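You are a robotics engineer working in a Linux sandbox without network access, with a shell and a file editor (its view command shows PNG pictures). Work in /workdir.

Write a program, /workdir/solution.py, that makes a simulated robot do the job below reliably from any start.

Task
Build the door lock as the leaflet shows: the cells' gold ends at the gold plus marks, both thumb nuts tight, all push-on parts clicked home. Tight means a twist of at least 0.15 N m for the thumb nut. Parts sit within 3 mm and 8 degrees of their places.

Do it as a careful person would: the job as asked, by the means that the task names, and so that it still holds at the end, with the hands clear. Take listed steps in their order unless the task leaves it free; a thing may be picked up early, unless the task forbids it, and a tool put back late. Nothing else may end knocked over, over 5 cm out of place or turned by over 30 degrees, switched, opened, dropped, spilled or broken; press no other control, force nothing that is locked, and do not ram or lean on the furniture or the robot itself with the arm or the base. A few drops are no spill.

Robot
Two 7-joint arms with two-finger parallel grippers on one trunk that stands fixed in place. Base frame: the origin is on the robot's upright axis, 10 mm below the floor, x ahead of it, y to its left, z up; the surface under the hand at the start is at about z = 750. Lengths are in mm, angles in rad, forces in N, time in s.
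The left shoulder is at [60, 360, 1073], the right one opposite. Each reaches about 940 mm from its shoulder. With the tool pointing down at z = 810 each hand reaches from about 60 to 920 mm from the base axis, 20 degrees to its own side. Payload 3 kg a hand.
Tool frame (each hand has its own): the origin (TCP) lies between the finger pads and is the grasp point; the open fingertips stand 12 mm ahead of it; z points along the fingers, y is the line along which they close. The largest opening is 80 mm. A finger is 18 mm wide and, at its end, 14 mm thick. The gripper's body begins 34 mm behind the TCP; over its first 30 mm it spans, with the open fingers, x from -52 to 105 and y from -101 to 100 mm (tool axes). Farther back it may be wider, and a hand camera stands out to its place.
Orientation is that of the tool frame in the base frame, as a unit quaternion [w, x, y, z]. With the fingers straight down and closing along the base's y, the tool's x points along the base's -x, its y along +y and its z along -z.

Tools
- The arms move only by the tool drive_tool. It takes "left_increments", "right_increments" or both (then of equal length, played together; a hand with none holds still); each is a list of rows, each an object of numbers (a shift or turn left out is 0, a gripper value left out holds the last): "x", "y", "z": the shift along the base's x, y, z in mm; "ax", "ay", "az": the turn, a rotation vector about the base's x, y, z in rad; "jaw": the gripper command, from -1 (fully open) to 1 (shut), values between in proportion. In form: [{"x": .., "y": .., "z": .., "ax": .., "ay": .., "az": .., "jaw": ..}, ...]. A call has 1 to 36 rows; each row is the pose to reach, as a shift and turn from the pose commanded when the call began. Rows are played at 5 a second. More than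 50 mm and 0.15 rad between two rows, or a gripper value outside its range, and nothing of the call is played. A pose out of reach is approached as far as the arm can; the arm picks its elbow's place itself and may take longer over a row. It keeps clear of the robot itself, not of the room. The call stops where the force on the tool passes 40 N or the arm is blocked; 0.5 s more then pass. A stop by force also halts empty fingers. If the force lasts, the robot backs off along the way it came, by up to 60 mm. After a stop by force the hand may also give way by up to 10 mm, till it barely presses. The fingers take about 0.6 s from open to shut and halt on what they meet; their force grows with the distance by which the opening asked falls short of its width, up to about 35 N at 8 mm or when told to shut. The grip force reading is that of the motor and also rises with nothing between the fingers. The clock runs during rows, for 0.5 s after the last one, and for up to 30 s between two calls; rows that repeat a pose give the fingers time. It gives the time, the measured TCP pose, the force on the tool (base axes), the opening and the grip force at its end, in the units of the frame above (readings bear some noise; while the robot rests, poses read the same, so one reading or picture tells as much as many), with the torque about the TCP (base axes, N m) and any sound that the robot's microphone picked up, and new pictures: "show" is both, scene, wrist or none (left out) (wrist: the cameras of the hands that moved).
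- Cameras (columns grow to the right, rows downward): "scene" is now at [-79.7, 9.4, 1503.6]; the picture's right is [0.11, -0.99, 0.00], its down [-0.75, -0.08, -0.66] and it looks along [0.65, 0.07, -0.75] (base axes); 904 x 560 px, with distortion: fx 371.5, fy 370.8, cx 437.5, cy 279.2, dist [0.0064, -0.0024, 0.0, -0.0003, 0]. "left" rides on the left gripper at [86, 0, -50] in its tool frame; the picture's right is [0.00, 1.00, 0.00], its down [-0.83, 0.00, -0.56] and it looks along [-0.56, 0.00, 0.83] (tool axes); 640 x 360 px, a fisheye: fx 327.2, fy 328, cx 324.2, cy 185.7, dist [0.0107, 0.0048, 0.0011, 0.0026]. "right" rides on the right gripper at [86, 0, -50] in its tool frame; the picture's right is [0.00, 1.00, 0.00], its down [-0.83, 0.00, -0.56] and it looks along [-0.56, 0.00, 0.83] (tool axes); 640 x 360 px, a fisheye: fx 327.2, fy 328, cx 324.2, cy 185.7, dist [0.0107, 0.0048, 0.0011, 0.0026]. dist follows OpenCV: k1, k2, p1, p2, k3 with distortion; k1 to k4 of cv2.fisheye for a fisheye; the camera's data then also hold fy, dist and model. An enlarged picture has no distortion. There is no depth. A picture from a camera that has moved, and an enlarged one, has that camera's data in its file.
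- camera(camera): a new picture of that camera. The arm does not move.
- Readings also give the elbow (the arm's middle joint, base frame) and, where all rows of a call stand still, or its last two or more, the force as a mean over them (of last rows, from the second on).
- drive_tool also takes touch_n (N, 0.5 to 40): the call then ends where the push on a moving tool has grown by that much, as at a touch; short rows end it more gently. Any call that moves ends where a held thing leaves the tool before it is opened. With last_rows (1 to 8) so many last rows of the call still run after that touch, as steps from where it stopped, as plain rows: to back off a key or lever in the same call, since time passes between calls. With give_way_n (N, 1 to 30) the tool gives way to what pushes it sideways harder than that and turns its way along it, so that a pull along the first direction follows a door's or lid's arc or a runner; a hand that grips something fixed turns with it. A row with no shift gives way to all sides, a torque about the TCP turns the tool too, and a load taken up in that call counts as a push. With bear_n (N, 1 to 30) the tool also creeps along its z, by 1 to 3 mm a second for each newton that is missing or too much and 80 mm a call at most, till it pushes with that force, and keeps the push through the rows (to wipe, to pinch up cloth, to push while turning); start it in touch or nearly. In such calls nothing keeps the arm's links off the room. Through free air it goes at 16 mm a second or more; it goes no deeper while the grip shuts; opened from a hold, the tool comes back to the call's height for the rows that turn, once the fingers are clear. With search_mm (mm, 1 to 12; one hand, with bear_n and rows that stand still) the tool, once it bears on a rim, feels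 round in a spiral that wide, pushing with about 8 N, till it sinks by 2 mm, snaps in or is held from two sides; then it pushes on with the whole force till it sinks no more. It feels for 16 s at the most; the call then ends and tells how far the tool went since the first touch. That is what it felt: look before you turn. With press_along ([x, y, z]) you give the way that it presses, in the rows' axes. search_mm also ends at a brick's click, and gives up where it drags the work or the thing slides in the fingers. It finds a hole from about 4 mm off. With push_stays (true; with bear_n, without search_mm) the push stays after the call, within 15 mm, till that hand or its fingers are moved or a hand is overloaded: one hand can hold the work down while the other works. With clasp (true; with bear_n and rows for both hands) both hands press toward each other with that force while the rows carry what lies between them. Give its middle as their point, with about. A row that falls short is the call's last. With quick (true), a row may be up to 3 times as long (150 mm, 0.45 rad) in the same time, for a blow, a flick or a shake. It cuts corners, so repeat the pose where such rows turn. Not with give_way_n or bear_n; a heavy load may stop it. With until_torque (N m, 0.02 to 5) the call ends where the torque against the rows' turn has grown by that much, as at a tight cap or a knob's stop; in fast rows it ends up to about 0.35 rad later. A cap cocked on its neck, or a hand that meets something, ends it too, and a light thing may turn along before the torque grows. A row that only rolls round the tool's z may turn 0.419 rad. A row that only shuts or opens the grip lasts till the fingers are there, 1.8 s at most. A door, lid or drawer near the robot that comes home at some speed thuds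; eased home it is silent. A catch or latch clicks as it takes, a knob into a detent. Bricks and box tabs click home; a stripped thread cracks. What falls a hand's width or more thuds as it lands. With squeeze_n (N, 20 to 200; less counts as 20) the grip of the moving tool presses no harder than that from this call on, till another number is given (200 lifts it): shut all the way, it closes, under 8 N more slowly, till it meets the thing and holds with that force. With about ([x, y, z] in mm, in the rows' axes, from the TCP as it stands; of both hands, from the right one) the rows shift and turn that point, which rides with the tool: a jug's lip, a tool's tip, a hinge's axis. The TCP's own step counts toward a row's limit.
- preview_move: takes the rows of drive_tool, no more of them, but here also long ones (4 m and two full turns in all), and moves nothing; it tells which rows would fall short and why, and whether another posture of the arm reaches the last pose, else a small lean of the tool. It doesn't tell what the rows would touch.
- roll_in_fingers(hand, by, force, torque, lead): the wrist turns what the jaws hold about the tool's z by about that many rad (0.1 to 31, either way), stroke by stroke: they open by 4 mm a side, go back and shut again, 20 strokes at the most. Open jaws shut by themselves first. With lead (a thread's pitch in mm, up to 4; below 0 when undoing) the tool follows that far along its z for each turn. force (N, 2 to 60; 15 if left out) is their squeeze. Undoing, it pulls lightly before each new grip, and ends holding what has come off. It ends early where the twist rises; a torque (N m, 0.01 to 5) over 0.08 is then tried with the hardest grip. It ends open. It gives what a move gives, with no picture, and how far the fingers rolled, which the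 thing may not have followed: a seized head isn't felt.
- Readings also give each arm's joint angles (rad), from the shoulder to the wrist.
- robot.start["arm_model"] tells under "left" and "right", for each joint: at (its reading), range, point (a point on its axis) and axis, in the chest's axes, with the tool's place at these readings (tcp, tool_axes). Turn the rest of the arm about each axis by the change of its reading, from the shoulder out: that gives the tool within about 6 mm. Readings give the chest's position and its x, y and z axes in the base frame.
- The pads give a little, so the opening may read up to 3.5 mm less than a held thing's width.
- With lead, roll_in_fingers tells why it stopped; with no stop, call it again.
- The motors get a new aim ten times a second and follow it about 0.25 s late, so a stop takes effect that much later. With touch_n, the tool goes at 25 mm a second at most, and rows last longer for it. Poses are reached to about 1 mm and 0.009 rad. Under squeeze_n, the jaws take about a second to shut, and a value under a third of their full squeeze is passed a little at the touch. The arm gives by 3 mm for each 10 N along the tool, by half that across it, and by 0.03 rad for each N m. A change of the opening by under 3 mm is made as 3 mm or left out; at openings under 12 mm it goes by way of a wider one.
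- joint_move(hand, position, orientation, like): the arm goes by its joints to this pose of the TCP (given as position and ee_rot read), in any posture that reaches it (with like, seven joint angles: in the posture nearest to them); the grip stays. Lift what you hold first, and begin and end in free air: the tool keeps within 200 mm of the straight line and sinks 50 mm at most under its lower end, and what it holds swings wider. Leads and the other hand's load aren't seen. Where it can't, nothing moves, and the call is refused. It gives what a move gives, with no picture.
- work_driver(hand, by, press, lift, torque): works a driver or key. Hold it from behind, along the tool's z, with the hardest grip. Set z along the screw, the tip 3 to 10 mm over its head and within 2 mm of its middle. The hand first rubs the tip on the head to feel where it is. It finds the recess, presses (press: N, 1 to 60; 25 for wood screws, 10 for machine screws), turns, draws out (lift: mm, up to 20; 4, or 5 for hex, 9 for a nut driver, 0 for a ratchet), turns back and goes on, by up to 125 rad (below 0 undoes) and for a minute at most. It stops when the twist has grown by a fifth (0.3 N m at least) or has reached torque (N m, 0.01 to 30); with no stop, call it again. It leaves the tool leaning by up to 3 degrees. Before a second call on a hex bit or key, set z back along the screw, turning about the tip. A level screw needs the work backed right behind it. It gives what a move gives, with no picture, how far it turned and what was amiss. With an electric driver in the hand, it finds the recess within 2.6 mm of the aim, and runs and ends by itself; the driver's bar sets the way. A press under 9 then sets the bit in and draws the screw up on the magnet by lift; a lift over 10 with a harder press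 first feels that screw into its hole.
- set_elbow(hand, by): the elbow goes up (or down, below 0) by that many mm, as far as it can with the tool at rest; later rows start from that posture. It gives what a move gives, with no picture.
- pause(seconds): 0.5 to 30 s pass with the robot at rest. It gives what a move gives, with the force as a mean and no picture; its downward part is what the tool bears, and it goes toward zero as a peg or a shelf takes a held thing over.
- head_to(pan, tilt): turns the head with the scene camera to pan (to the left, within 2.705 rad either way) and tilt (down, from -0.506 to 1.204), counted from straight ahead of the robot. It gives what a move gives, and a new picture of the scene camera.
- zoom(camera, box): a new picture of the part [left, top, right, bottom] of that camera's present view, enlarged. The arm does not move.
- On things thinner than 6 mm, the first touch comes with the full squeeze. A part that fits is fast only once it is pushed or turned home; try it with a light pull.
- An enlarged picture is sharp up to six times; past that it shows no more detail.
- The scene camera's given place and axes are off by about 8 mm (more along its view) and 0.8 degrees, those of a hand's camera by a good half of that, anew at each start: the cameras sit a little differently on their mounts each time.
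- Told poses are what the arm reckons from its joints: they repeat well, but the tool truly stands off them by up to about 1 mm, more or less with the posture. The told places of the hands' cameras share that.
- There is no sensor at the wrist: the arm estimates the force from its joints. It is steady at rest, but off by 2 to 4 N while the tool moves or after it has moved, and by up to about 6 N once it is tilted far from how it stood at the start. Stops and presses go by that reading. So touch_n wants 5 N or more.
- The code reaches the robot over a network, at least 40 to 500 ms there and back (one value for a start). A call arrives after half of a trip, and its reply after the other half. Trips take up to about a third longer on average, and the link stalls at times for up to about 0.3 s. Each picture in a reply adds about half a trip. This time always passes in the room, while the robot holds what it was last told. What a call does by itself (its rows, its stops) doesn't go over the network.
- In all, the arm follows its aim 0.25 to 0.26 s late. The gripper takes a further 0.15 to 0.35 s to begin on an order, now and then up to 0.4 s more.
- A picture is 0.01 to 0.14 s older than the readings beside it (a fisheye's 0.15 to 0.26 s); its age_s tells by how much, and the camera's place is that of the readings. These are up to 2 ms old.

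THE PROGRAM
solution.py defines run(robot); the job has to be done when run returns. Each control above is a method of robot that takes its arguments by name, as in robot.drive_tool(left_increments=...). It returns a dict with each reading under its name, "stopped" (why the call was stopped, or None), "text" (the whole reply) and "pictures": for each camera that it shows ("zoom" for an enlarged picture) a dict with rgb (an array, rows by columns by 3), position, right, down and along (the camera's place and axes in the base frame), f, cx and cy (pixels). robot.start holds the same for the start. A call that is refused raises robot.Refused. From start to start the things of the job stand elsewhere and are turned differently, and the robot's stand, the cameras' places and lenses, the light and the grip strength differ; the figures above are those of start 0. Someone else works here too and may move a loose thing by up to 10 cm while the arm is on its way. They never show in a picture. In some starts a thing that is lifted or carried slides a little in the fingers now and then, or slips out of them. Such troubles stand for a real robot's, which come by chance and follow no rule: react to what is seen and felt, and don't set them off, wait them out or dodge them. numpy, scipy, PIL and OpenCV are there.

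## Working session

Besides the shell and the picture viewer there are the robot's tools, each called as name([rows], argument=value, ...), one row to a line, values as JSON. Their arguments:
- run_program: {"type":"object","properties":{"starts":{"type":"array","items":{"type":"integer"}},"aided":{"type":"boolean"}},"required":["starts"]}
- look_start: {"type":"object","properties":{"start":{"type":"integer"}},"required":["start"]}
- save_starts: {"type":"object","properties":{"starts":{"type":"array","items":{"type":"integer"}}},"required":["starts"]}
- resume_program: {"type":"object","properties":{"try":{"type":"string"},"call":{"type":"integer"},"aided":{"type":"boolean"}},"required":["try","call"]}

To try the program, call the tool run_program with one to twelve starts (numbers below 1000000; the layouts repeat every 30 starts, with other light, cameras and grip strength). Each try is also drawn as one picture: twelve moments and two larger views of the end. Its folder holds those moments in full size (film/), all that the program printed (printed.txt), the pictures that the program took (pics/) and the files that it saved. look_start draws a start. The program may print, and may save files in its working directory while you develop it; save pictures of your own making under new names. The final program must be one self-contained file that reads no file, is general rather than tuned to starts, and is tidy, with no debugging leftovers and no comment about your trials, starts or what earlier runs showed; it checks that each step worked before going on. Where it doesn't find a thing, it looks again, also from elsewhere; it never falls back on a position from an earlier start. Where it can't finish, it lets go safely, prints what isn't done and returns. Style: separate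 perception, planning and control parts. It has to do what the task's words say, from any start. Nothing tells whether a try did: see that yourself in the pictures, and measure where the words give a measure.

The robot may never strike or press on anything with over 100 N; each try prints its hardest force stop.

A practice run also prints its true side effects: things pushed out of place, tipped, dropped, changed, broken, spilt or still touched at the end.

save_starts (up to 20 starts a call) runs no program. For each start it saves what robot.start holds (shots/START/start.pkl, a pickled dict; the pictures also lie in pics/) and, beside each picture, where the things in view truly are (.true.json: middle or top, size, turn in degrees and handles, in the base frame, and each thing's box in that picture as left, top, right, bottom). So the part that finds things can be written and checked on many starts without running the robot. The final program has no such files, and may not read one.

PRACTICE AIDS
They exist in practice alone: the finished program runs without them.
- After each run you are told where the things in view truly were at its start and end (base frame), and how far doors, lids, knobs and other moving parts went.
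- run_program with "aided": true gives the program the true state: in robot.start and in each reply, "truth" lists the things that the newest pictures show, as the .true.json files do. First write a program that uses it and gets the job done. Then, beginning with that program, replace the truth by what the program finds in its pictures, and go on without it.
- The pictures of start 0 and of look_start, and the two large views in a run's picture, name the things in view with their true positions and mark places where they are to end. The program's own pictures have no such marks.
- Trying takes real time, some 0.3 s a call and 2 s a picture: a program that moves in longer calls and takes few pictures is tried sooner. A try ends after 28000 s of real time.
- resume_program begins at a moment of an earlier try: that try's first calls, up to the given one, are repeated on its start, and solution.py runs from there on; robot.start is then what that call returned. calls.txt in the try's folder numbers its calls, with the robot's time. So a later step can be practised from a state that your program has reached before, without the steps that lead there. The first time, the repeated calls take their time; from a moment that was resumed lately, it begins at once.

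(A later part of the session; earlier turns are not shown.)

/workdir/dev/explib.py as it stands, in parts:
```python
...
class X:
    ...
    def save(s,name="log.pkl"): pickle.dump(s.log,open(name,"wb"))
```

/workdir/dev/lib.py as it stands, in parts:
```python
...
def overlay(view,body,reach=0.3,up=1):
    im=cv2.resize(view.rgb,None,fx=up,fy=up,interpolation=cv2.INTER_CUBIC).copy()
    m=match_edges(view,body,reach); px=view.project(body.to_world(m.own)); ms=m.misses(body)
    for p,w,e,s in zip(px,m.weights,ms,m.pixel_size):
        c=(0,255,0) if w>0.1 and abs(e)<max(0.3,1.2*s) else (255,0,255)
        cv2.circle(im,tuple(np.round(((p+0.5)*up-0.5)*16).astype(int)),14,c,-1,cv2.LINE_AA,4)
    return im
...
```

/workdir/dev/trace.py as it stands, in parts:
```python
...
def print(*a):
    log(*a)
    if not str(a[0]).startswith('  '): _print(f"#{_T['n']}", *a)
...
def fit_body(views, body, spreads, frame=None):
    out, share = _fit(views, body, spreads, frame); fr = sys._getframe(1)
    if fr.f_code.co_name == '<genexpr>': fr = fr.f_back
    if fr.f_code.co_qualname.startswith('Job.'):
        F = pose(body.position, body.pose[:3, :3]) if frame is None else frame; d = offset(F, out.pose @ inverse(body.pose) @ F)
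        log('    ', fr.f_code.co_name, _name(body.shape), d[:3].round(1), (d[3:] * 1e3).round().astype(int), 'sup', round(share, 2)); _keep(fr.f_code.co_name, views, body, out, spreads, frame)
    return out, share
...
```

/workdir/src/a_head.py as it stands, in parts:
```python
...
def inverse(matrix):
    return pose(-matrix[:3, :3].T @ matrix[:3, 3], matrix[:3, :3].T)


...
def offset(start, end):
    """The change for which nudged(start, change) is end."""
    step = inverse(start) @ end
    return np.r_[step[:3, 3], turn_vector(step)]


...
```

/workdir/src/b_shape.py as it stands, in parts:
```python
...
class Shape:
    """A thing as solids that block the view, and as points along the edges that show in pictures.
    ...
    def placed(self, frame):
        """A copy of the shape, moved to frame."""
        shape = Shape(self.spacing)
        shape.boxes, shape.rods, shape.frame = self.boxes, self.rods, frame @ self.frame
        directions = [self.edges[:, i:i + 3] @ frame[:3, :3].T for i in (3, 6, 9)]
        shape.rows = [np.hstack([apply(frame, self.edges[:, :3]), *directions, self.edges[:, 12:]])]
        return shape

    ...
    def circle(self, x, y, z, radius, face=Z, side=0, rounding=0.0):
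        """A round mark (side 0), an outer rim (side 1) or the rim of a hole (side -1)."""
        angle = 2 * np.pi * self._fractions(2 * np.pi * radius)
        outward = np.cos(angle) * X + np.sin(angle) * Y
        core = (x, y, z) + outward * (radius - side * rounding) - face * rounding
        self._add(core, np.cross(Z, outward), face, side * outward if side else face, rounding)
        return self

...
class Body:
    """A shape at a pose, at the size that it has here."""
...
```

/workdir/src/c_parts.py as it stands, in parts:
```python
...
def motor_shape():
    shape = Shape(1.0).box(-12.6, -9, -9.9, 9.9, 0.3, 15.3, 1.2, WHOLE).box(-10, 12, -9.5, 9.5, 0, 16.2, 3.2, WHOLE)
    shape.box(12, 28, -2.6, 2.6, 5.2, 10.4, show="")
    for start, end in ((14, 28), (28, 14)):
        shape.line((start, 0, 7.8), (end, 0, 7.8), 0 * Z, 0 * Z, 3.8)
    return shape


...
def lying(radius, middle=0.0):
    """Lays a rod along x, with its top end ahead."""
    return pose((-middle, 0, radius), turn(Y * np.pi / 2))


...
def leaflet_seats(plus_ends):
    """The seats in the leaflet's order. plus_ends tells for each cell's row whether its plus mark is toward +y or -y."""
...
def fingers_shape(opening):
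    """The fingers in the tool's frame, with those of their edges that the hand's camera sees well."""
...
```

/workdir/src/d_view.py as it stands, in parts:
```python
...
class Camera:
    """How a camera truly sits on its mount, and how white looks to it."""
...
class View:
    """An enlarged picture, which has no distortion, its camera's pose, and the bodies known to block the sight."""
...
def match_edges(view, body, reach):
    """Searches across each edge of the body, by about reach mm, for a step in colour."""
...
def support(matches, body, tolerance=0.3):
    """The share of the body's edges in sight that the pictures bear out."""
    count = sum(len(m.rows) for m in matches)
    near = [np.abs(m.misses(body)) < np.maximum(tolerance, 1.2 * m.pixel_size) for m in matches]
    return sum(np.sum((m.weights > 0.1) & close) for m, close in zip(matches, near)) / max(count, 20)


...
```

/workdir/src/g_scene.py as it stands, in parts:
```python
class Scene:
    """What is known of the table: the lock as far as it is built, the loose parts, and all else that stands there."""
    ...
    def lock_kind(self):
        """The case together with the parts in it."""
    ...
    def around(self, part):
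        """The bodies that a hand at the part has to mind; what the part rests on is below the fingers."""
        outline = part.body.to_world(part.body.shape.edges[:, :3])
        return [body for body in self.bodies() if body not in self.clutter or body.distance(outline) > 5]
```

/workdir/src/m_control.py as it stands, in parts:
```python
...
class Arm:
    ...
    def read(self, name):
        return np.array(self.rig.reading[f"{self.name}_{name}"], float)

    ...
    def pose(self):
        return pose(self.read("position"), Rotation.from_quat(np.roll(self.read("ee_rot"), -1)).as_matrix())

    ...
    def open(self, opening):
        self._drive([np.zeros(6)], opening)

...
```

View /workdir/runs/027_start0/film.png

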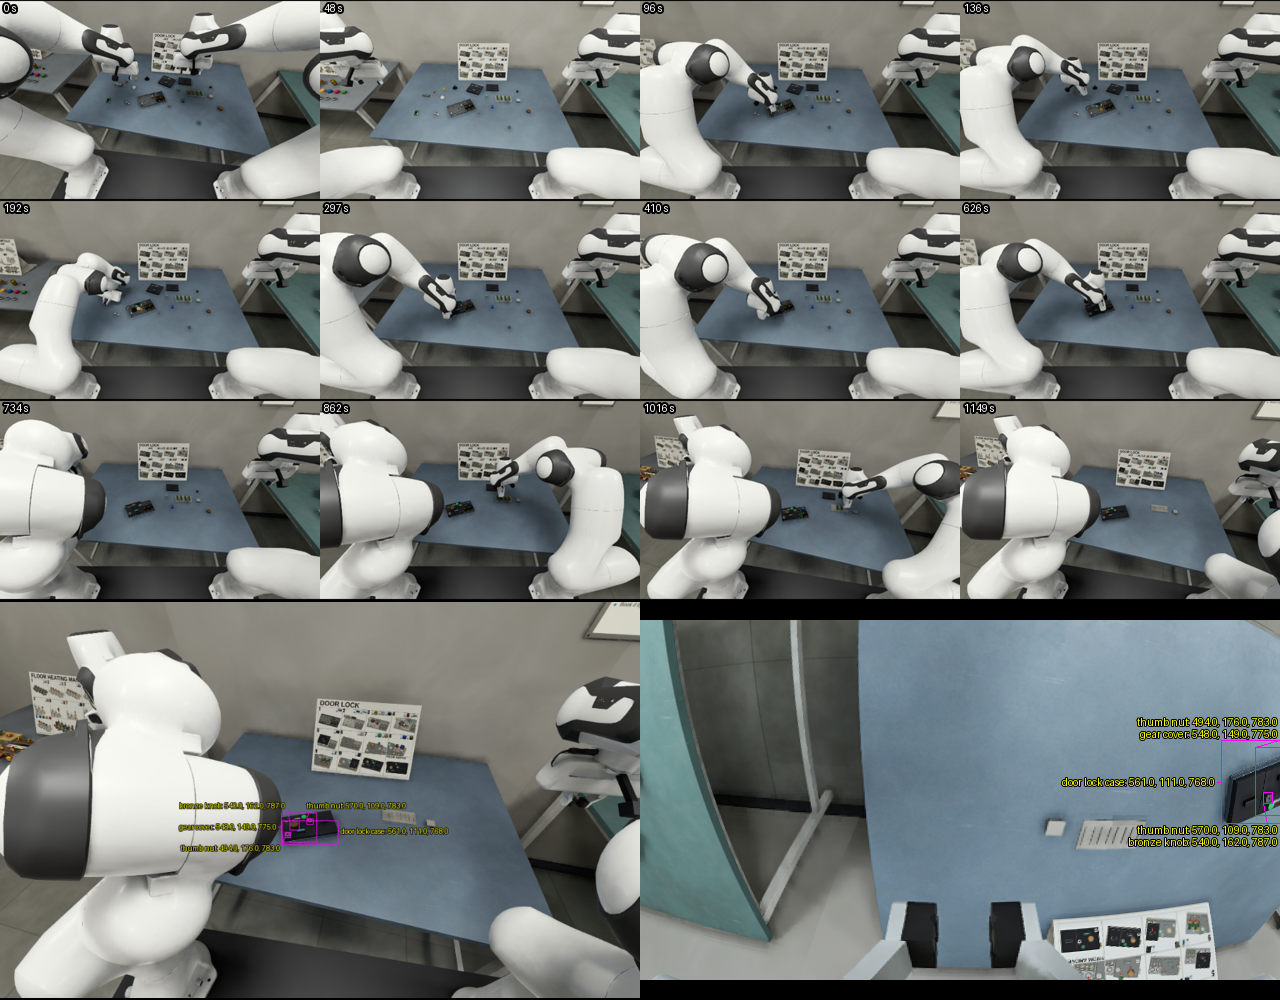

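```bash
cd /workdir
grep -v find_lock runs/027_start1/trace.txt | cut -c1-150 | sed -n '1,48p'; echo ...; grep -v find_lock runs/027_start1/trace.txt | cut -c1-170 | sed -n '/== 5 /,$p'
```

```text
#11 7s   survey 0 of 0 lock 1.5 []
#25 42s   ready 19 736.2 0.96 [True, False, True, False] []
#25 42s == 0 circuit board real 56
#25 42s   move case right [ 714. -108.  736.] -> [480. 160. 736.] lean 0.0 cost 1.4
#27 53s      spot case [0.  0.1 0. ] -2 sup 0.79 col 1.0
#30 58s      take lock [-0.   0.1 -0.1] [0 1 1] sup 0.72
#32 60s      see_load lock [ 0.  -0.3  0. ] [0 1 0] sup 0.62
#32 60s      took True width -0.0
#35 66s      see_load lock [0.4 0.6 0.5] [   0 -189  -50] sup 0.75
#37 72s        lower 12.8 True [ 0.2  0.1 -9.5] [ 1.1  1.9 -8.4]
#39 75s   move circuit board left [735. 280. 736.] -> seat lean 0.0 cost 4.3
#43 88s      spot circuit board [-0.5 -1.1 -0.5] 5 sup 0.68 col 1.0
#46 92s      take circuit board [ 0.8 -0.2 -1.4] [ 0  0 -2] sup 0.8
#49 95s      see_load circuit board [ 0.5 -0.7 -0. ] [ 3 -1 -1] sup 0.91
#49 95s      took True width -2.1
#52 101s      see_load circuit board [ 1.7 -0.2  0.1] [ -1 -51   1] sup 0.59
#55 107s        lower 12.0 True [-0.9 -0.   4. ] [-0.5  0.4 -0.5]
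#56 108s        press 8.0 None [-1.  -0.   3.8] [-3.3  1.6  7.8]
#58 110s        lower 6.8 True [-1.1  0.1  3.7] [ 0.1  0.5 -0.8]
#61 113s        press 12.0 None [-1.3 -0.   2.8] [-3.3  2.  10.8]
#62 114s      sunk circuit board False [-1.2 -0.1  2.8]
#64 115s      see_load circuit board [0.8 0.3 0. ] [-7 49 12] sup 0.7
#67 119s        lower 12.9 True [ 0.8 -0.1  9.4] [-0.2  1.  -0.8]
#68 120s        press 8.0 None [ 0.9 -0.2  9.4] [0.2 1.4 6.8]
#70 123s        lower 12.4 True [ 0.7 -0.3  9.4] [-0.3  0.8 -0.9]
#72 125s        press 12.0 None [ 1.2 -0.2  9.4] [-1.5  2.6 11.8]
#73 126s      sunk circuit board False [ 1.2 -0.2  9.4]
#75 127s      see_load circuit board [-0.5  0.   0.2] [-2 52  4] sup 0.76
#78 131s        lower 12.6 True [-0.1 -0.3  8.6] [ 0.3 -0.3  0.2]
#79 132s        press 8.0 None [ 0.2 -0.1  8.6] [-1.8 -1.7  9. ]
#81 134s        lower 11.7 True [0.5 0.4 8.7] [ 0.2  0.2 -0.7]
#84 137s        press 12.0 None [0.8 0.3 8.6] [-0.8 -0.1 11.9]
#85 138s      sunk circuit board False [0.7 0.1 8.6]
#86 140s Setback in fitting the circuit board: the circuit board does not go into its seat
#89 143s      see_load circuit board [-2.9 -0.3  2. ] [  4 -15 -11] sup 0.93
#91 148s        lower 8.4 False [ 0.3  0.8 -6.8] [-0.3 -0.3  3.4]
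#103 157s   survey 19 of 19 lock 1.57 []
#103 157s == 0 circuit board real 178
#103 157s   move circuit board left [481. 301. 736.] -> seat lean 0.0 cost 4.0
#105 169s      spot circuit board [-1.4  0.2  0.3] 3 sup 0.76 col 1.0
#108 174s      take circuit board [ 1.1 -0.1 -2.2] [ 0 -1  2] sup 0.82
#111 177s      see_load circuit board [ 0.5 -0.6 -0.1] [ 3 -7  3] sup 0.95
#111 177s      took True width -1.9
#114 180s      see_load circuit board [-1.  -0.1 -0.1] [  1 -12   1] sup 0.98
#117 183s    ! drive_tool stopped in row 11 (left hand): the force on the tool passed its limit at 40 N (the readings are from after the stop); the co
#117 186s        lower 11.6 True [-0.   0.2  0.8] [-0.3  0.3 -0.6]
#117 186s      sunk circuit board True [-0.   0.2  0.8]
#121 189s      inspect circuit board [-0.1  0.   0.2] [  4 -23   2] sup 0.91
...
#209 334s == 5 sensor real 356
#213 347s      spot lying sensor [-0.1 -0.4 -0.3] -11 sup 0.83 col 1.0
#213 347s   move lying sensor left [836. 279. 736.] -> [740. 280. 736.] lean 0.25 cost 4.0
#215 351s      spot lying sensor [-0.1  0.   0.3] 5 sup 1.0 col 1.0
#218 355s      take lying sensor [-0.1  0.4 -0.4] [ 0  0 -3] sup 1.0
#220 357s      see_load lying sensor [ 0.1 -0.   0. ] [0 0 1] sup 1.0
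#220 357s      took True width -0.8
#223 360s      see_load lying sensor [ 0.7  0.  -0. ] [ 0  4 -1] sup 1.0
#225 365s        lower 7.6 True [ 0.3 -0.4 -5.2] [-0.4 -0.4  0.2]
#229 371s      spot lying sensor [-0.1  1.5 -0.1] 2 sup 0.8 col 1.0
#229 371s   move lying sensor left [742. 279. 736.] -> [594. 283. 744.] lean 0.44 cost 5.1
#232 378s      spot lying sensor [-1.7  0.4  0.1] 6 sup 0.91 col 1.0
#235 382s      take lying sensor [ 0.1 -0.   0.1] [ 0  0 -3] sup 0.85
#237 384s      see_load lying sensor [ 0.2 -0.1  0. ] [ 0  1 -2] sup 0.71
#237 384s      took True width -1.2
#240 390s      see_load lying sensor [ 0.6 -0.  -0.2] [ 0 40  1] sup 0.97
#242 397s        lower 7.6 True [ 0.2  0.1 -4.5] [-1.   1.7  1.3]
#244 400s   move sensor left [599. 281. 736.] -> seat lean 0.0 cost 2.5
#246 404s      spot sensor [ 2.3 -1.6 -0.5] -1 sup 0.9 col 1.0
#249 408s      take sensor [ 0.4 -0.3 -0.6] [0 0 1] sup 0.93
#251 409s      see_load sensor [-0.2 -0.   0. ] [0 0 0] sup 0.95
#251 409s      took True width -1.2
#254 414s      see_load sensor [-0.3  0.2  0. ] [-3 -1 -1] sup 0.91
#257 420s        lower 9.3 True [-0.1 -0.8  1.2] [1.1 0.7 0.7]
#257 420s      sunk sensor True [-0.1 -0.8  1.2]
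#263 429s        lower 11.0 True [-0.1  1.1  2.6] [ 0.1  0.2 -0.8]
#265 430s    ! drive_tool heard: snap
#265 431s        press 32.0 None [0.  1.2 1.2] [ 0.6  4.9 13.5]
#270 435s      inspect sensor [-0.3  0.2  0.3] [7 7 0] sup 0.9
#270 435s == 6 motor real 446
#270 435s   move motor left [654. 125. 736.] -> seat lean 0.0 cost 3.0
#272 438s      spot motor [ 0.8  0.4 -0.2] 1 sup 0.84 col 1.0
#275 443s      take motor [-0.9  0.  -1. ] [0 0 6] sup 0.84
#278 446s      see_load motor [-0.1 -0.1 -0. ] [-1 -2  0] sup 0.93
#278 446s      took True width -0.5
#280 448s    ! drive_tool stopped in row 14 (left hand): the held thing left the tool; the commanded pose is now the measured one
#280 451s Setback in fitting the motor: the left arm was stopped: stopped in row 14 (left hand): the held thing left the tool; the commanded pose is now the measured one
#291 460s   survey 13 of 13 lock 1.46 [('motor', 1.03)]
#291 460s == 6 motor real 485
#291 460s Setback in fitting the motor: no way was found to bring the motor to its seat
#300 476s   survey 12 of 13 lock 1.45 []
#300 476s == 6 motor real 508
#300 476s Setback in fitting the motor: no motor is in sight
#309 489s   survey 12 of 13 lock 1.46 []
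#309 489s == 6 motor real 530
#309 489s Setback in fitting the motor: no motor is in sight
#318 503s   survey 13 of 13 lock 1.45 [('motor', 0.92)]
#318 503s == 6 motor real 554
#318 503s Setback in fitting the motor: no way was found to bring the motor to its seat
#327 520s   survey 12 of 13 lock 1.46 []
#327 520s == 6 motor real 577
#327 520s Setback in fitting the motor: no motor is in sight
#336 534s   survey 12 of 13 lock 1.45 []
#336 534s == 6 motor real 598
#336 534s Setback in fitting the motor: no motor is in sight
#336 534s Not done: motor, gear cover, thumb nut, thumb nut, button, knob, relay, buzzer, cell, cell, cell, cell, battery cover
#336 534s end real 598
```

View /workdir/runs/027_start1/film.png

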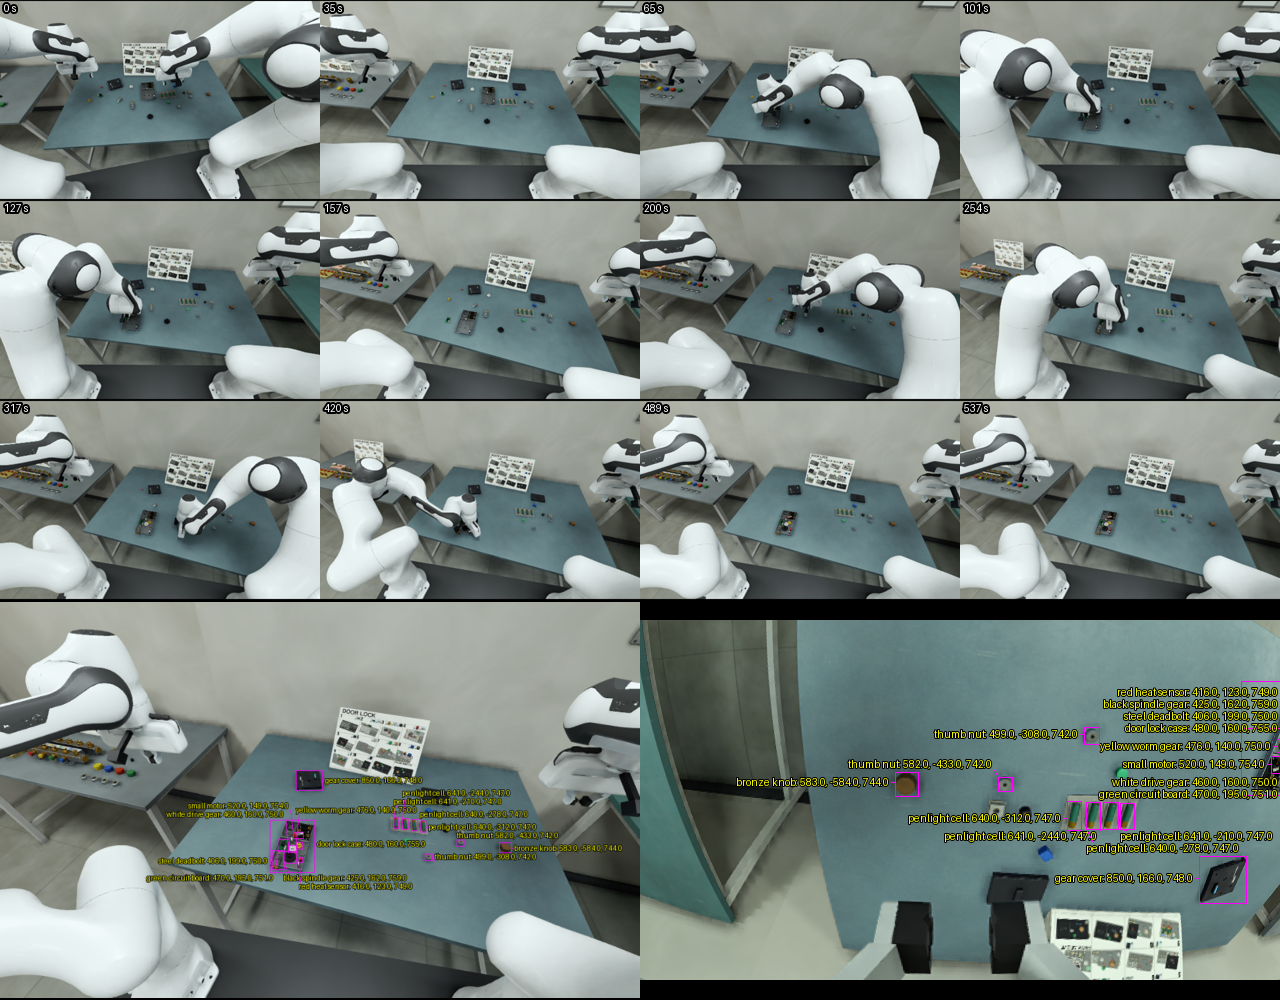

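```bash
cd /workdir && ls runs/027_start1 runs/027_start1/pics | head -30; du -sh runs/027_start*; df -h . | tail -1; sed -n '276,283p' runs/027_start1/calls.txt | cut -c1-300; cat dev/lib.py; sed -n 1,49p dev/meas.py | grep -n "def "
```

```text
runs/027_start1:
calls.txt
film
film.png
fits
pics
printed.txt
solution.py
state
trace.txt

runs/027_start1/pics:
000_left.json
000_left.png
000_right.json
000_right.png
000_scene.json
000_scene.png
004_scene.json
004_scene.png
005_zoom.json
005_zoom.png
006_zoom.json
006_zoom.png
007_zoom.json
007_zoom.png
008_zoom.json
008_zoom.png
009_zoom.json
009_zoom.png
126M	runs/027_start0
93M	runs/027_start1
6.1M	runs/027_start2
/dev/vda        252G  2.7G   79G   4% /
276 444.2 s drive_tool
277 445.6 s drive_tool
278 445.9 s zoom
279 447.7 s drive_tool
280 451.1 s drive_tool
281 456.8 s drive_tool
282 458.5 s drive_tool
283 459.9 s head_to
import sys,pickle,copy,glob,json,time,os
exec(''.join(open(f).read() for f in sorted(glob.glob('/workdir/src/[a-y]_*.py'))))
np.set_printoptions(precision=3,suppress=True,linewidth=170)
def overlay(view,body,reach=0.3,up=1):
    im=cv2.resize(view.rgb,None,fx=up,fy=up,interpolation=cv2.INTER_CUBIC).copy()
    m=match_edges(view,body,reach); px=view.project(body.to_world(m.own)); ms=m.misses(body)
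    for p,w,e,s in zip(px,m.weights,ms,m.pixel_size):
        c=(0,255,0) if w>0.1 and abs(e)<max(0.3,1.2*s) else (255,0,255)
        cv2.circle(im,tuple(np.round(((p+0.5)*up-0.5)*16).astype(int)),14,c,-1,cv2.LINE_AA,4)
    return im
_m=open('/workdir/dev/meas.py').read(); exec(_m[_m.index('def save'):_m.index('def refine')])
5:def overlay(view,body,blockers=(),reach=0.3,up=1):
12:def save(ims,cols,out='/tmp/a.png',size=None):
18:def refine(build,P,views,bodies,free=None,reaches=(1,0.7,0.5,0.4,0.3,0.3),pspread=1.5,groups=None,gs=(0.6,0.6,0.4,.002,.002,.004),blockers=None):
24:    def shape(x):
30:    def bods(x): return [Body(shape(x),nudged(b.pose,x[len(keys)+6*g:][:6]),b.scale) for b,g in zip(bodies,groups)]
35:        def f(x):
49:def show(Q): print(', '.join(f'{k}={v:.2f}' for k,v in Q.items()))
```

```bash
cd /workdir && for r in 016 017 018; do echo "== $r"; awk '/^def run/{p=1} p' runs/${r}_start0/solution.py | tail -32 | cut -c1-260; cut -c1-200 runs/${r}_start0/printed.txt | head -34; done 2>&1 | head -150
```

```text
== 016
def run(robot):
    w=setup(robot); L,R=w.L,w.R; restore(w,'014_start0')
    L.drive([np.zeros(6)])
    try:
        b=nut_z(w,L,Body(NUT.shape,shifted(seat(w,'nut'),Z*4),S))
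        az=L.twist(L.pose)[1]; hit=False
        for k in range(8):
            T=tool_pose(b.position+Z*14.8,az+1.6); L.glide(T,30); L.glide(T,hold=0); print('err',L.err(T))
            L.drive([np.zeros(6)],0); L.state('shut')
            if k<3:
                r=L.drive([np.r_[0,0,-a*.75/6.28,0,0,-a] for a in np.arange(.3,3.01,.3)],until_torque=0.25); L.state('turned')
                hit=r['stopped']
            else:
                out=[]
                for i in range(20):
                    L.drive([np.r_[0,0,-.018,0,0,-.15]]); out.append((L.twist(L.pose)[0],L.read('moment')[2],*L.read('ft_force')))
                    if len(out)>3 and min(o[1] for o in out[-3:])>out[1][1]+0.15: hit=True; break
                print(np.array(out)[:,1],np.array(out)[-4:])
            if hit: break
            L.drive([np.zeros(6)],30); b=nut_z(w,L,b)
        out=[]
        for d in [-.03]*8+[.03]*14:
            L.drive([np.r_[0,0,0,0,0,d]]); out.append((L.twist(L.pose)[0],L.read('moment')[2]))
        print(np.array(out).T)
        L.drive([np.zeros(6)],30); b=nut_z(w,L,b)
    finally: done(w)
nut at [578.76 102.64 779.45] [ 6.24  7.59 31.82] 0.95
err [-0.46 -0.04  0.15 -4.29  1.26 -2.55]
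shut 471.7 [578.3 102.7 794.4] [-0.4, -1.2, -1.1] [0.19, -0.04, -0.09] 19.5 35.1
turned 474.4 [579.4 103.1 794.2] [0.8, 0.4, 1.2] [0.33, -0.1, 0.02] 19.5 35.2
nut at [578.89 102.8  779.21] [ 6.14  7.78 31.56] 0.91
err [-0.19 -0.3  -0.11 -1.62 -2.32  1.74]
shut 483.6 [578.9 102.6 794. ] [-0.4, -2.0, 0.1] [0.09, 0.0, -0.07] 19.5 35.1
turned 486.2 [579.1 102.5 793.8] [-1.1, -1.7, 2.6] [0.22, -0.23, -0.1] 19.5 35.0
nut at [578.81 102.62 779.1 ] [ 6.28  7.63 31.44] 0.9
err [-0.21  0.18 -0.2   1.62  2.32 -4.52]
shut 495.6 [578.7 102.5 793.9] [-1.7, 1.1, 0.6] [0.16, 0.1, 0.01] 19.8 34.8
turned 498.3 [579.3 102.4 793.7] [4.3, -0.8, -0.5] [0.17, 0.16, -0.21] 19.8 35.1
nut at [579.07 102.3  778.37] [ 6.71  7.74 30.66] 0.9
err [-0.17 -0.4   0.03  7.53  3.38 -0.23]
shut 507.5 [578.8 102.2 793.1] [-1.7, 1.7, 1.0] [0.05, 0.06, -0.04] 19.5 34.8
[-0.14  0.06 -0.02  0.02  0.05  0.05 -0.19 -0.1  -0.15  0.    0.09 -0.1   0.05  0.02 -0.13  0.1  -0.12 -0.1   0.07 -0.05] [[-0.95 -0.12 -0.7  -1.5   0.2 ]
 [-1.1  -0.1   0.5  -1.3   0.3 ]
 [-1.25  0.07  0.1  -0.3   0.3 ]
 [-1.4  -0.05  0.4  -1.1   0.4 ]]
nut at [579.03 102.38 778.22] [ 6.62  7.74 30.5 ] 0.88
err [ 0.07  0.02 -0.12 -1.97 -0.35 -0.23]
shut 533.7 [579.1 102.5 793. ] [-0.8, -0.6, 0.4] [0.35, 0.05, -0.06] 19.5 34.1
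[-0.07 -0.09 -0.02  0.08  0.12 -0.08 -0.1   0.02  0.05 -0.13 -0.03 -0.05 -0.03 -0.07 -0.1   0.    0.11 -0.08 -0.08 -0.14] [[-0.95  0.11 -0.1  -1.1   0.4 ]
 [-1.1  -0.08 -0.1  -1.2  -1.  ]
 [-1.25 -0.08 -0.5  -0.1  -0.5 ]
 [-1.4  -0.14 -0.8  -0.3  -0.7 ]]
nut at [579.   102.33 777.66] [ 6.65  7.69 29.91] 0.87
err [-0.7   0.27 -0.06 -1.62 -2.32  1.74]
shut 559.6 [578.4 102.4 792.6] [0.0, -1.7, 0.3] [0.01, -0.09, -0.04] 19.8 35.2
[-0.22  0.13  0.12  0.13  0.   -0.21  0.18  0.07  0.51  0.27 -0.15  0.1   0.24 -0.07  0.1   0.26  0.15 -0.09  0.09  0.17] [[-0.94  0.15  0.8  -1.8   0.2 ]
 [-1.1  -0.09 -0.4  -2.3   0.  ]
 [-1.24  0.09 -0.4   0.2   0.6 ]
 [-1.39  0.17  0.    0.3   0.2 ]]
nut at [579.2  102.35 777.73] [ 6.72  7.89 29.98] 0.87
== 017
def run(robot):
    w=setup(robot); L,R=w.L,w.R; restore(w,'014_start0')
    L.drive([np.zeros(6)],show='scene')
    def ang():
        T=w.rig.reading['truth']; n=[t for t in T if t['name']=='thumb nut' and t['centre'][0]>500]; c=[t for t in T if 'case' in t['name']]
        return (n[0]['yaw'] if n else None, c[0]['yaw'] if c else None, round(np.degrees(L.twist(L.pose)[0])), L.read('moment')[2])
    P=np.array([579.1,102.4,792.5]); az=L.twist(L.pose)[1]
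    def regrip(sq=200):
        L.drive([np.zeros(6)],30); T=tool_pose(P,az+1.6); L.glide(T,30); L.glide(T,hold=0,show='wrist'); L.drive([np.zeros(6)],0,squeeze_n=sq); print('grip',L.read('grasp_force'),ang())
    def twist(total,step,**k):
        r=L.drive([np.r_[0,0,0,0,0,-a] for a in np.arange(1,round(total/step)+1)*step],**k); print(total,step,k,bool(r['stopped']),ang())
    regrip(20)
    for i in range(10): twist(.2,.1)
    regrip()
    for i in range(4): twist(.2,.1)
    for t in (.15,.2,.25,.3,.4): twist(.4,.04,until_torque=t)
    regrip()
    twist(1.6,.4); twist(.8,.4,until_torque=.25)
    for i in range(6): twist(-.1,-.05)
    regrip(); twist(2,.2); L.state('a'); L.drive([np.zeros(6)]*10,bear_n=20); L.state('bear'); L.drive([np.zeros(6)]*10,bear_n=30); L.state('bear')
grip 20.6 (-43.0, -66.0, 92, 0.1)
0.2 0.1 {} False (-55.0, -66.0, 80, -0.06)
0.2 0.1 {} False (-66.0, -66.0, 69, -0.03)
0.2 0.1 {} False (-74.0, -66.0, 57, -0.02)
0.2 0.1 {} False (-74.0, -66.0, 46, -0.09)
0.2 0.1 {} False (-80.0, -66.0, 34, 0.11)
0.2 0.1 {} False (-82.0, -66.0, 23, 0.05)
0.2 0.1 {} False (-82.0, -66.0, 11, -0.06)
0.2 0.1 {} False (-83.0, -66.0, 0, 0.04)
0.2 0.1 {} False (-83.0, -66.0, -11, 0.02)
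0.2 0.1 {} False (-83.0, -66.0, -23, -0.01)
grip 35.3 (-83.0, -66.0, 91, -0.09)
0.2 0.1 {} False (-92.0, -66.0, 80, 0.18)
0.2 0.1 {} False (-96.0, -66.0, 69, 0.11)
0.2 0.1 {} False (-96.0, -66.0, 57, 0.01)
0.2 0.1 {} False (-96.0, -66.0, 46, 0.22)
0.4 0.04 {'until_torque': 0.15} False (-97.0, -66.0, 23, -0.09)
0.4 0.04 {'until_torque': 0.2} True (-97.0, -66.0, 20, -0.03)
0.4 0.04 {'until_torque': 0.25} True (-97.0, -66.0, 15, -0.01)
0.4 0.04 {'until_torque': 0.3} False (-98.0, -66.0, -8, -0.03)
0.4 0.04 {'until_torque': 0.4} True (-98.0, -66.0, -15, 0.1)
grip 35.1 (-98.0, -66.0, 92, -0.09)
1.6 0.4 {} False (-99.0, -66.0, 0, -0.1)
0.8 0.4 {'until_torque': 0.25} False (-100.0, -66.0, -46, 0.19)
-0.1 -0.05 {} False (-100.0, -66.0, -40, -0.17)
-0.1 -0.05 {} False (-96.0, -66.0, -35, -0.22)
-0.1 -0.05 {} False (-90.0, -66.0, -29, -0.23)
-0.1 -0.05 {} False (-84.0, -66.0, -23, -0.12)
-0.1 -0.05 {} False (-78.0, -66.0, -17, -0.21)
-0.1 -0.05 {} False (-72.0, -66.0, -12, -0.08)
grip 34.6 (-72.0, -66.0, 92, -0.13)
2 0.2 {} False (-98.0, -66.0, -23, 0.11)
a 620.3 [579.1 102.6 792.8] [-0.3, -1.0, 0.9] [0.17, 0.08, 0.11] 19.8 34.6
bear 622.9 [579.  102.2 789.6] [-7.5, 3.9, 22.8] [0.23, 0.43, 0.04] 19.5 34.5
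== 018
def run(robot):
    w=setup(robot); L,R=w.L,w.R; restore(w,'014_start0')
    L.drive([np.zeros(6)],show='scene'); D=[]
    def ang(tag):
        T=w.rig.reading['truth']; n=[t for t in T if t['name']=='thumb nut' and t['centre'][0]>500]; c=[t for t in T if 'case' in t['name']]
        D.append((tag,n[0]['yaw'], c[0]['yaw'], np.degrees(L.twist(L.pose)[0]), L.read('moment')[2],L.read('width'))); return D[-1]
    P=np.array([579.1,102.4,792.5]); az=L.twist(L.pose)[1]
    def regrip(sq=200,dz=0):
        L.drive([np.zeros(6)],30); T=tool_pose(P+Z*dz,az+1.6); L.glide(T,30); L.glide(T,hold=0,show='wrist'); L.drive([np.zeros(6)],0,squeeze_n=sq)
    regrip()
    for k in range(3):
        for i in range(40): L.drive([np.r_[0,0,0,0,0,-.028]]); ang(1)
        print(D[-1])
        for i in range(38): L.drive([np.r_[0,0,0,0,0,.028]]); ang(-1)
        print(D[-1])
    for i in range(90): L.drive([np.r_[0,0,0,0,0,-.028]]); ang(2)
    print(D[-1])
    regrip(dz=1)
    for f in range(6,24,2): L.drive([np.zeros(6)]*8,bear_n=f); print(f,L.pose[2,3],L.read('ft_force'))
    pickle.dump(D,open('torque.pkl','wb'))
(1, -86.0, -66.0, np.float64(28.070277910302725), 0.17, 19.5)
(-1, -29.0, -66.0, np.float64(88.38280533508916), 0.14, 19.5)
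(1, -89.0, -66.0, np.float64(24.878838968672447), 0.11, 19.5)
(-1, -33.0, -66.0, np.float64(85.150824227747), -0.1, 19.5)
(1, -91.0, -66.0, np.float64(21.84516696316619), 0.19, 19.5)
(-1, -37.0, -66.0, np.float64(81.91574910147557), -0.18, 19.5)
(2, -101.0, -66.0, np.float64(-61.7327043286842), 0.22, 19.8)
6 794.0 [-2.3, -0.2, 6.1]
8 794.0 [-2.2, -0.1, 7.2]
10 794.0 [-3.7, 0.6, 10.1]
12 794.0 [-4.1, 1.0, 11.1]
14 793.9 [-4.8, 1.3, 12.6]
16 793.9 [-6.6, 2.2, 17.3]
```

```bash
cd /workdir && python -c "
import pickle,numpy as np
np.set_printoptions(precision=2,suppress=True,linewidth=200)
D=np.array(pickle.load(open('runs/018_start0/torque.pkl','rb')),float)
S=D[D[:,0]==2]
print('nut',S[::3,1]); print('hand',S[::3,3].round()); print('M',S[:,4].reshape(-1,3).mean(1)); print('w',S[::3,5])
print('slip mean',S[42:,4].mean(),S[42:,4].std())
for t in (1,-1):
  A=D[(D[:,0]==t)|((t==1)&(D[:,0]==2))]
  print(t,[(lo,round(A[(A[:,1]<=lo)&(A[:,1]>lo-6),4].mean(),2),int(((A[:,1]<=lo)&(A[:,1]>lo-6)).sum())) for lo in range(-42,-100,-6)])
F=D[(D[:,1]>-64)]; m=F[:,4]; print(m.std(), np.corrcoef(m[1:],m[:-1])[0,1])
"; grep -h "nut" runs/01[45]_start0/printed.txt | head -30 | cut -c1-200; grep -h -i "roll" runs/01[45]_start0/printed.txt | cut -c1-400 | head
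```

```text
nut [ -38.  -43.  -47.  -52.  -57.  -61.  -66.  -71.  -75.  -79.  -83.  -86.  -90.  -93.  -96.  -96.  -97.  -97.  -97.  -97.  -97.  -98.  -99.  -99.  -99.  -99.  -99. -100. -100. -101.]
hand [ 81.  76.  71.  66.  61.  57.  52.  47.  42.  37.  33.  28.  23.  19.  14.   9.   4.  -1.  -6. -10. -15. -20. -25. -29. -35. -39. -44. -49. -54. -58.]
M [-0.05 -0.05 -0.01  0.11  0.04  0.   -0.11  0.02  0.12  0.17  0.21  0.19  0.08  0.17  0.16  0.18  0.01  0.01  0.04  0.15  0.16  0.17  0.08  0.09  0.03  0.19  0.34  0.17  0.12  0.21]
w [19.5 19.5 19.5 19.5 19.5 19.5 19.5 19.5 19.2 19.2 19.2 19.5 19.5 19.5 19.5 19.8 19.8 19.5 19.5 19.5 19.5 19.5 19.8 19.8 19.5 19.5 19.5 19.5 19.5 19.8]
slip mean 0.13125 0.10890793129979101
1 [(-42, np.float64(-0.04), 14), (-48, np.float64(0.01), 15), (-54, np.float64(0.02), 14), (-60, np.float64(0.03), 15), (-66, np.float64(0.0), 16), (-72, np.float64(0.1), 18), (-78, np.float64(0.12), 18), (-84, np.float64(0.13), 29), (-90, np.float64(0.11), 7), (-96, np.float64(0.13), 49)]
-1 [(-42, np.float64(-0.04), 11), (-48, np.float64(-0.06), 11), (-54, np.float64(-0.01), 11), (-60, np.float64(-0.07), 11), (-66, np.float64(-0.06), 11), (-72, np.float64(-0.05), 11), (-78, np.float64(-0.17), 11), (-84, np.float64(-0.17), 14), (-90, np.float64(-0.16), 5), (-96, np.float64(nan), 0)]
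0.09097654287486805 0.05503198282806904
nut twist (np.float64(0.7850000000000001), np.float64(-1.4859409900152563))
nut place twist (np.float64(0.5917651730401716), np.float64(-1.244643133622739))
nut at [ 6.17  7.87 33.39] 0.99 tool [ 6.58  7.94 50.12] -2.806
nut at [ 6.23  7.67 32.12] 0.95 tool [ 6.64  7.56 50.76] -2.803
nut at [ 6.45  6.7  30.3 ] 0.9 tool [ 6.12  6.39 52.14] -2.969
nut at [ 6.47  4.73 31.28] 0.86 tool [13.6   6.89 52.68] -3.081
   # 40 roll_in_fingers fingers rolled: 6.283 | strokes: 3
rolled 380.4 [578.8 102.7 796.5] [-0.9, -0.9, -0.9] [-0.01, 0.0, -0.08] 31.7 0.1
   # 42 roll_in_fingers fingers rolled: 6.283 | strokes: 3
rolled 409.2 [579.2 102.5 796.7] [0.0, 0.0, 0.5] [0.01, 0.14, 0.08] 31.7 0.0
   # 3 roll_in_fingers fingers rolled: 12.566 | strokes: 5
rolled 460.9 [578.9 102.3 797.2] [0.1, -0.3, 0.2] [0.16, 0.0, -0.03] 31.4 0.1
['stopped', 'text', 'clock', 'chest position', 'chest axes', 'head pan, tilt', 'fingers rolled', 'strokes', 'pictures'] None
   # 5 roll_in_fingers fingers rolled: 15.725 | strokes: 7 | stopped: the twist at the wrist rose to the torque asked for
rolled 531.9 [577.7 102.3 798.5] [-0.4, -0.6, -0.8] [0.13, 0.05, 0.01] 31.0 0.1
['stopped', 'text', 'clock', 'chest position', 'chest axes', 'head pan, tilt', 'fingers rolled', 'strokes', 'pictures'] the twist at the wrist rose to the torque asked for<string>:10: RuntimeWarning: Mean of empty slice.
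numpy/_core/_methods.py:144: RuntimeWarning: invalid value encountered in scalar divide
  ret = ret.dtype.type(ret / rcount)
```

```bash
cd /workdir && cat >> dev/lib.py <<'E'
KN={k.name:k for k in list(globals().values()) if isinstance(k,Kind)}
def lock_shape(filled):
    s=Scene(); s.seats=leaflet_seats([1,-1,1,-1]); s.filled={s.seats[k]:y for k,y in filled.items()}; return s.lock_kind().shape
def load_fit(path):
    D=pickle.load(open(path,'rb'))
    def shp(n,w=0): return lock_shape(D['filled']) if n=='lock' else fingers_shape(w) if n=='?' else KN[n].shape
    V=[View(dict(p,rgb=cv2.imdecode(p['rgb'],1)),Camera(m,w),[Body(shp(n,o),P,s) for n,P,s,o in B]) for p,m,w,B in D['views']]
    return V,Body(shp(D['name']),D['start'],D['scale']),Body(shp(D['name']),D['end'],D['scale']),D
E
cat > /tmp/t.py <<'E'
exec(open('/workdir/dev/lib.py').read())
ims=[]
for n in ('0049','0052','0032','0035','0278'):
    V,b0,b1,D=load_fit(f'runs/027_start1/fits/{n}_see_load.pkl'); F=D['frame']
    for sp in (D['spreads'],(3,.3,3,.01,.1,.02),(3,.3,3,.01,.1,.1)):
        b,s=fit_body(V,b0,sp,F); d=offset(F,b.pose@inverse(b0.pose)@F); print(n,d[:3].round(1),(d[3:]*1e3).round(),round(s,2))
    ims.append(overlay(V[0],b))
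save(ims,3,size=420)
E
OMP_NUM_THREADS=1 python /tmp/t.py
```

```text
0049 [ 0.5 -0.7 -0. ] [ 3. -1. -2.] 0.91
0049 [ 0.2 -0.3 -0.2] [  4. -19. -18.] 0.92
0049 [-0.2 -0.3  0.9] [  4.  39. -17.] 0.87
0052 [ 1.5 -0.3  0. ] [ -0. -87.   2.] 0.65
0052 [-0.9 -0.5  3.3] [ 4. -7.  3.] 0.91
0052 [-0.9 -0.5  3.3] [ 4. -7.  4.] 0.91
0032 [ 0.  -0.4  0. ] [-1.  0.  0.] 0.62
0032 [-0.1 -0.1  0.1] [ 1.  1. -1.] 0.6
0032 [-0.1 -0.2  0.1] [ 1.  1. -1.] 0.61
0035 [0.4 0.6 0.5] [   0. -189.  -50.] 0.75
0035 [0.4 0.6 0.5] [   0. -189.  -50.] 0.75
0035 [0.4 0.6 0.5] [   1. -189.  -50.] 0.76
0278 [-0.1 -0.1 -0. ] [-1. -2.  0.] 0.93
0278 [ 0.6 -0.1 -0.3] [ -1. -18.  -1.] 0.95
0278 [ 0.7 -0.1 -0.3] [ -1. -17.  -2.] 0.96
```

View /tmp/a.png

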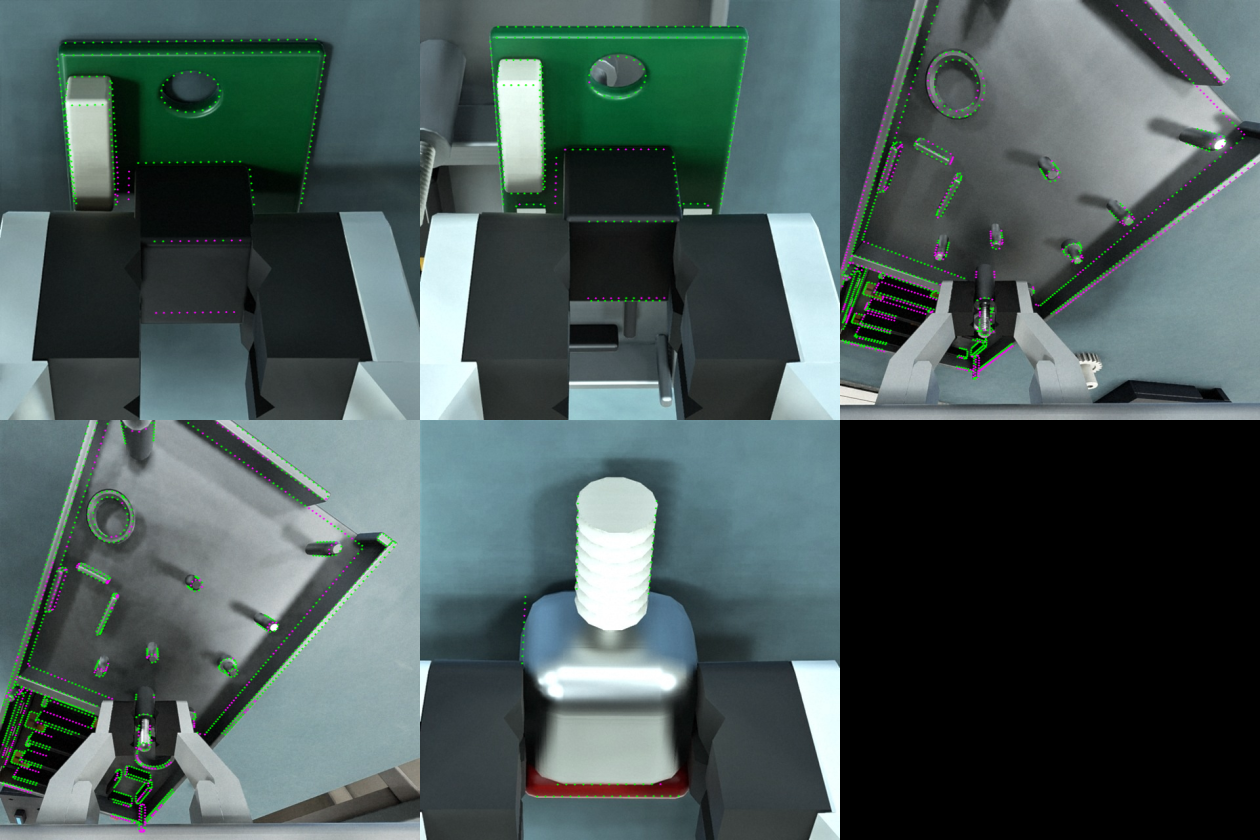

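```bash
cd /workdir && cat > /tmp/t.py <<'E'
exec(open('/workdir/dev/lib.py').read())
def mot(xe,r):
    s=motor_shape(); s.rows.append(Shape(0.8).circle(0,0,xe,r,Z,1).placed(lying(7.8)).edges); return s
for f in ['runs/027_start1/fits/0275_take.pkl','runs/027_start0/fits/0165_take.pkl']:
    V,b0,b1,D=load_fit(f)
    R=[]
    for xe in np.arange(27,33,.5):
        for r in (3.2,3.5,3.8,4.1):
            sh=Shape(0.8).circle(0,0,xe,r,Z,1).placed(lying(7.8)); sh.boxes=[(0,0,0,.1,.1,.1)]; b=Body(sh,b1.pose,b1.scale)
            R.append((round(support([match_edges(v,b,.3) for v in V],b),2),xe,r))
    print(sorted(R)[::-1][:5])
    if 'start1' in f: best=max(R); ims=[]
    ims+=[overlay(v.around(b1.middle,30),Body(mot(*best[1:]),b1.pose,b1.scale)) for v in V]
save(ims,4,size=330)
E
OMP_NUM_THREADS=1 python /tmp/t.py | sed 's/np.float64//g'
```

```text
[((0.97), (27.5), 3.8), ((0.88), (27.5), 4.1), ((0.71), (28.0), 3.8), ((0.7), (28.0), 4.1), ((0.64), (30.0), 4.1)]
[((0.96), (28.0), 3.5), ((0.92), (28.5), 3.2), ((0.83), (28.0), 3.2), ((0.82), (27.5), 3.5), ((0.82), (27.0), 4.1)]
```

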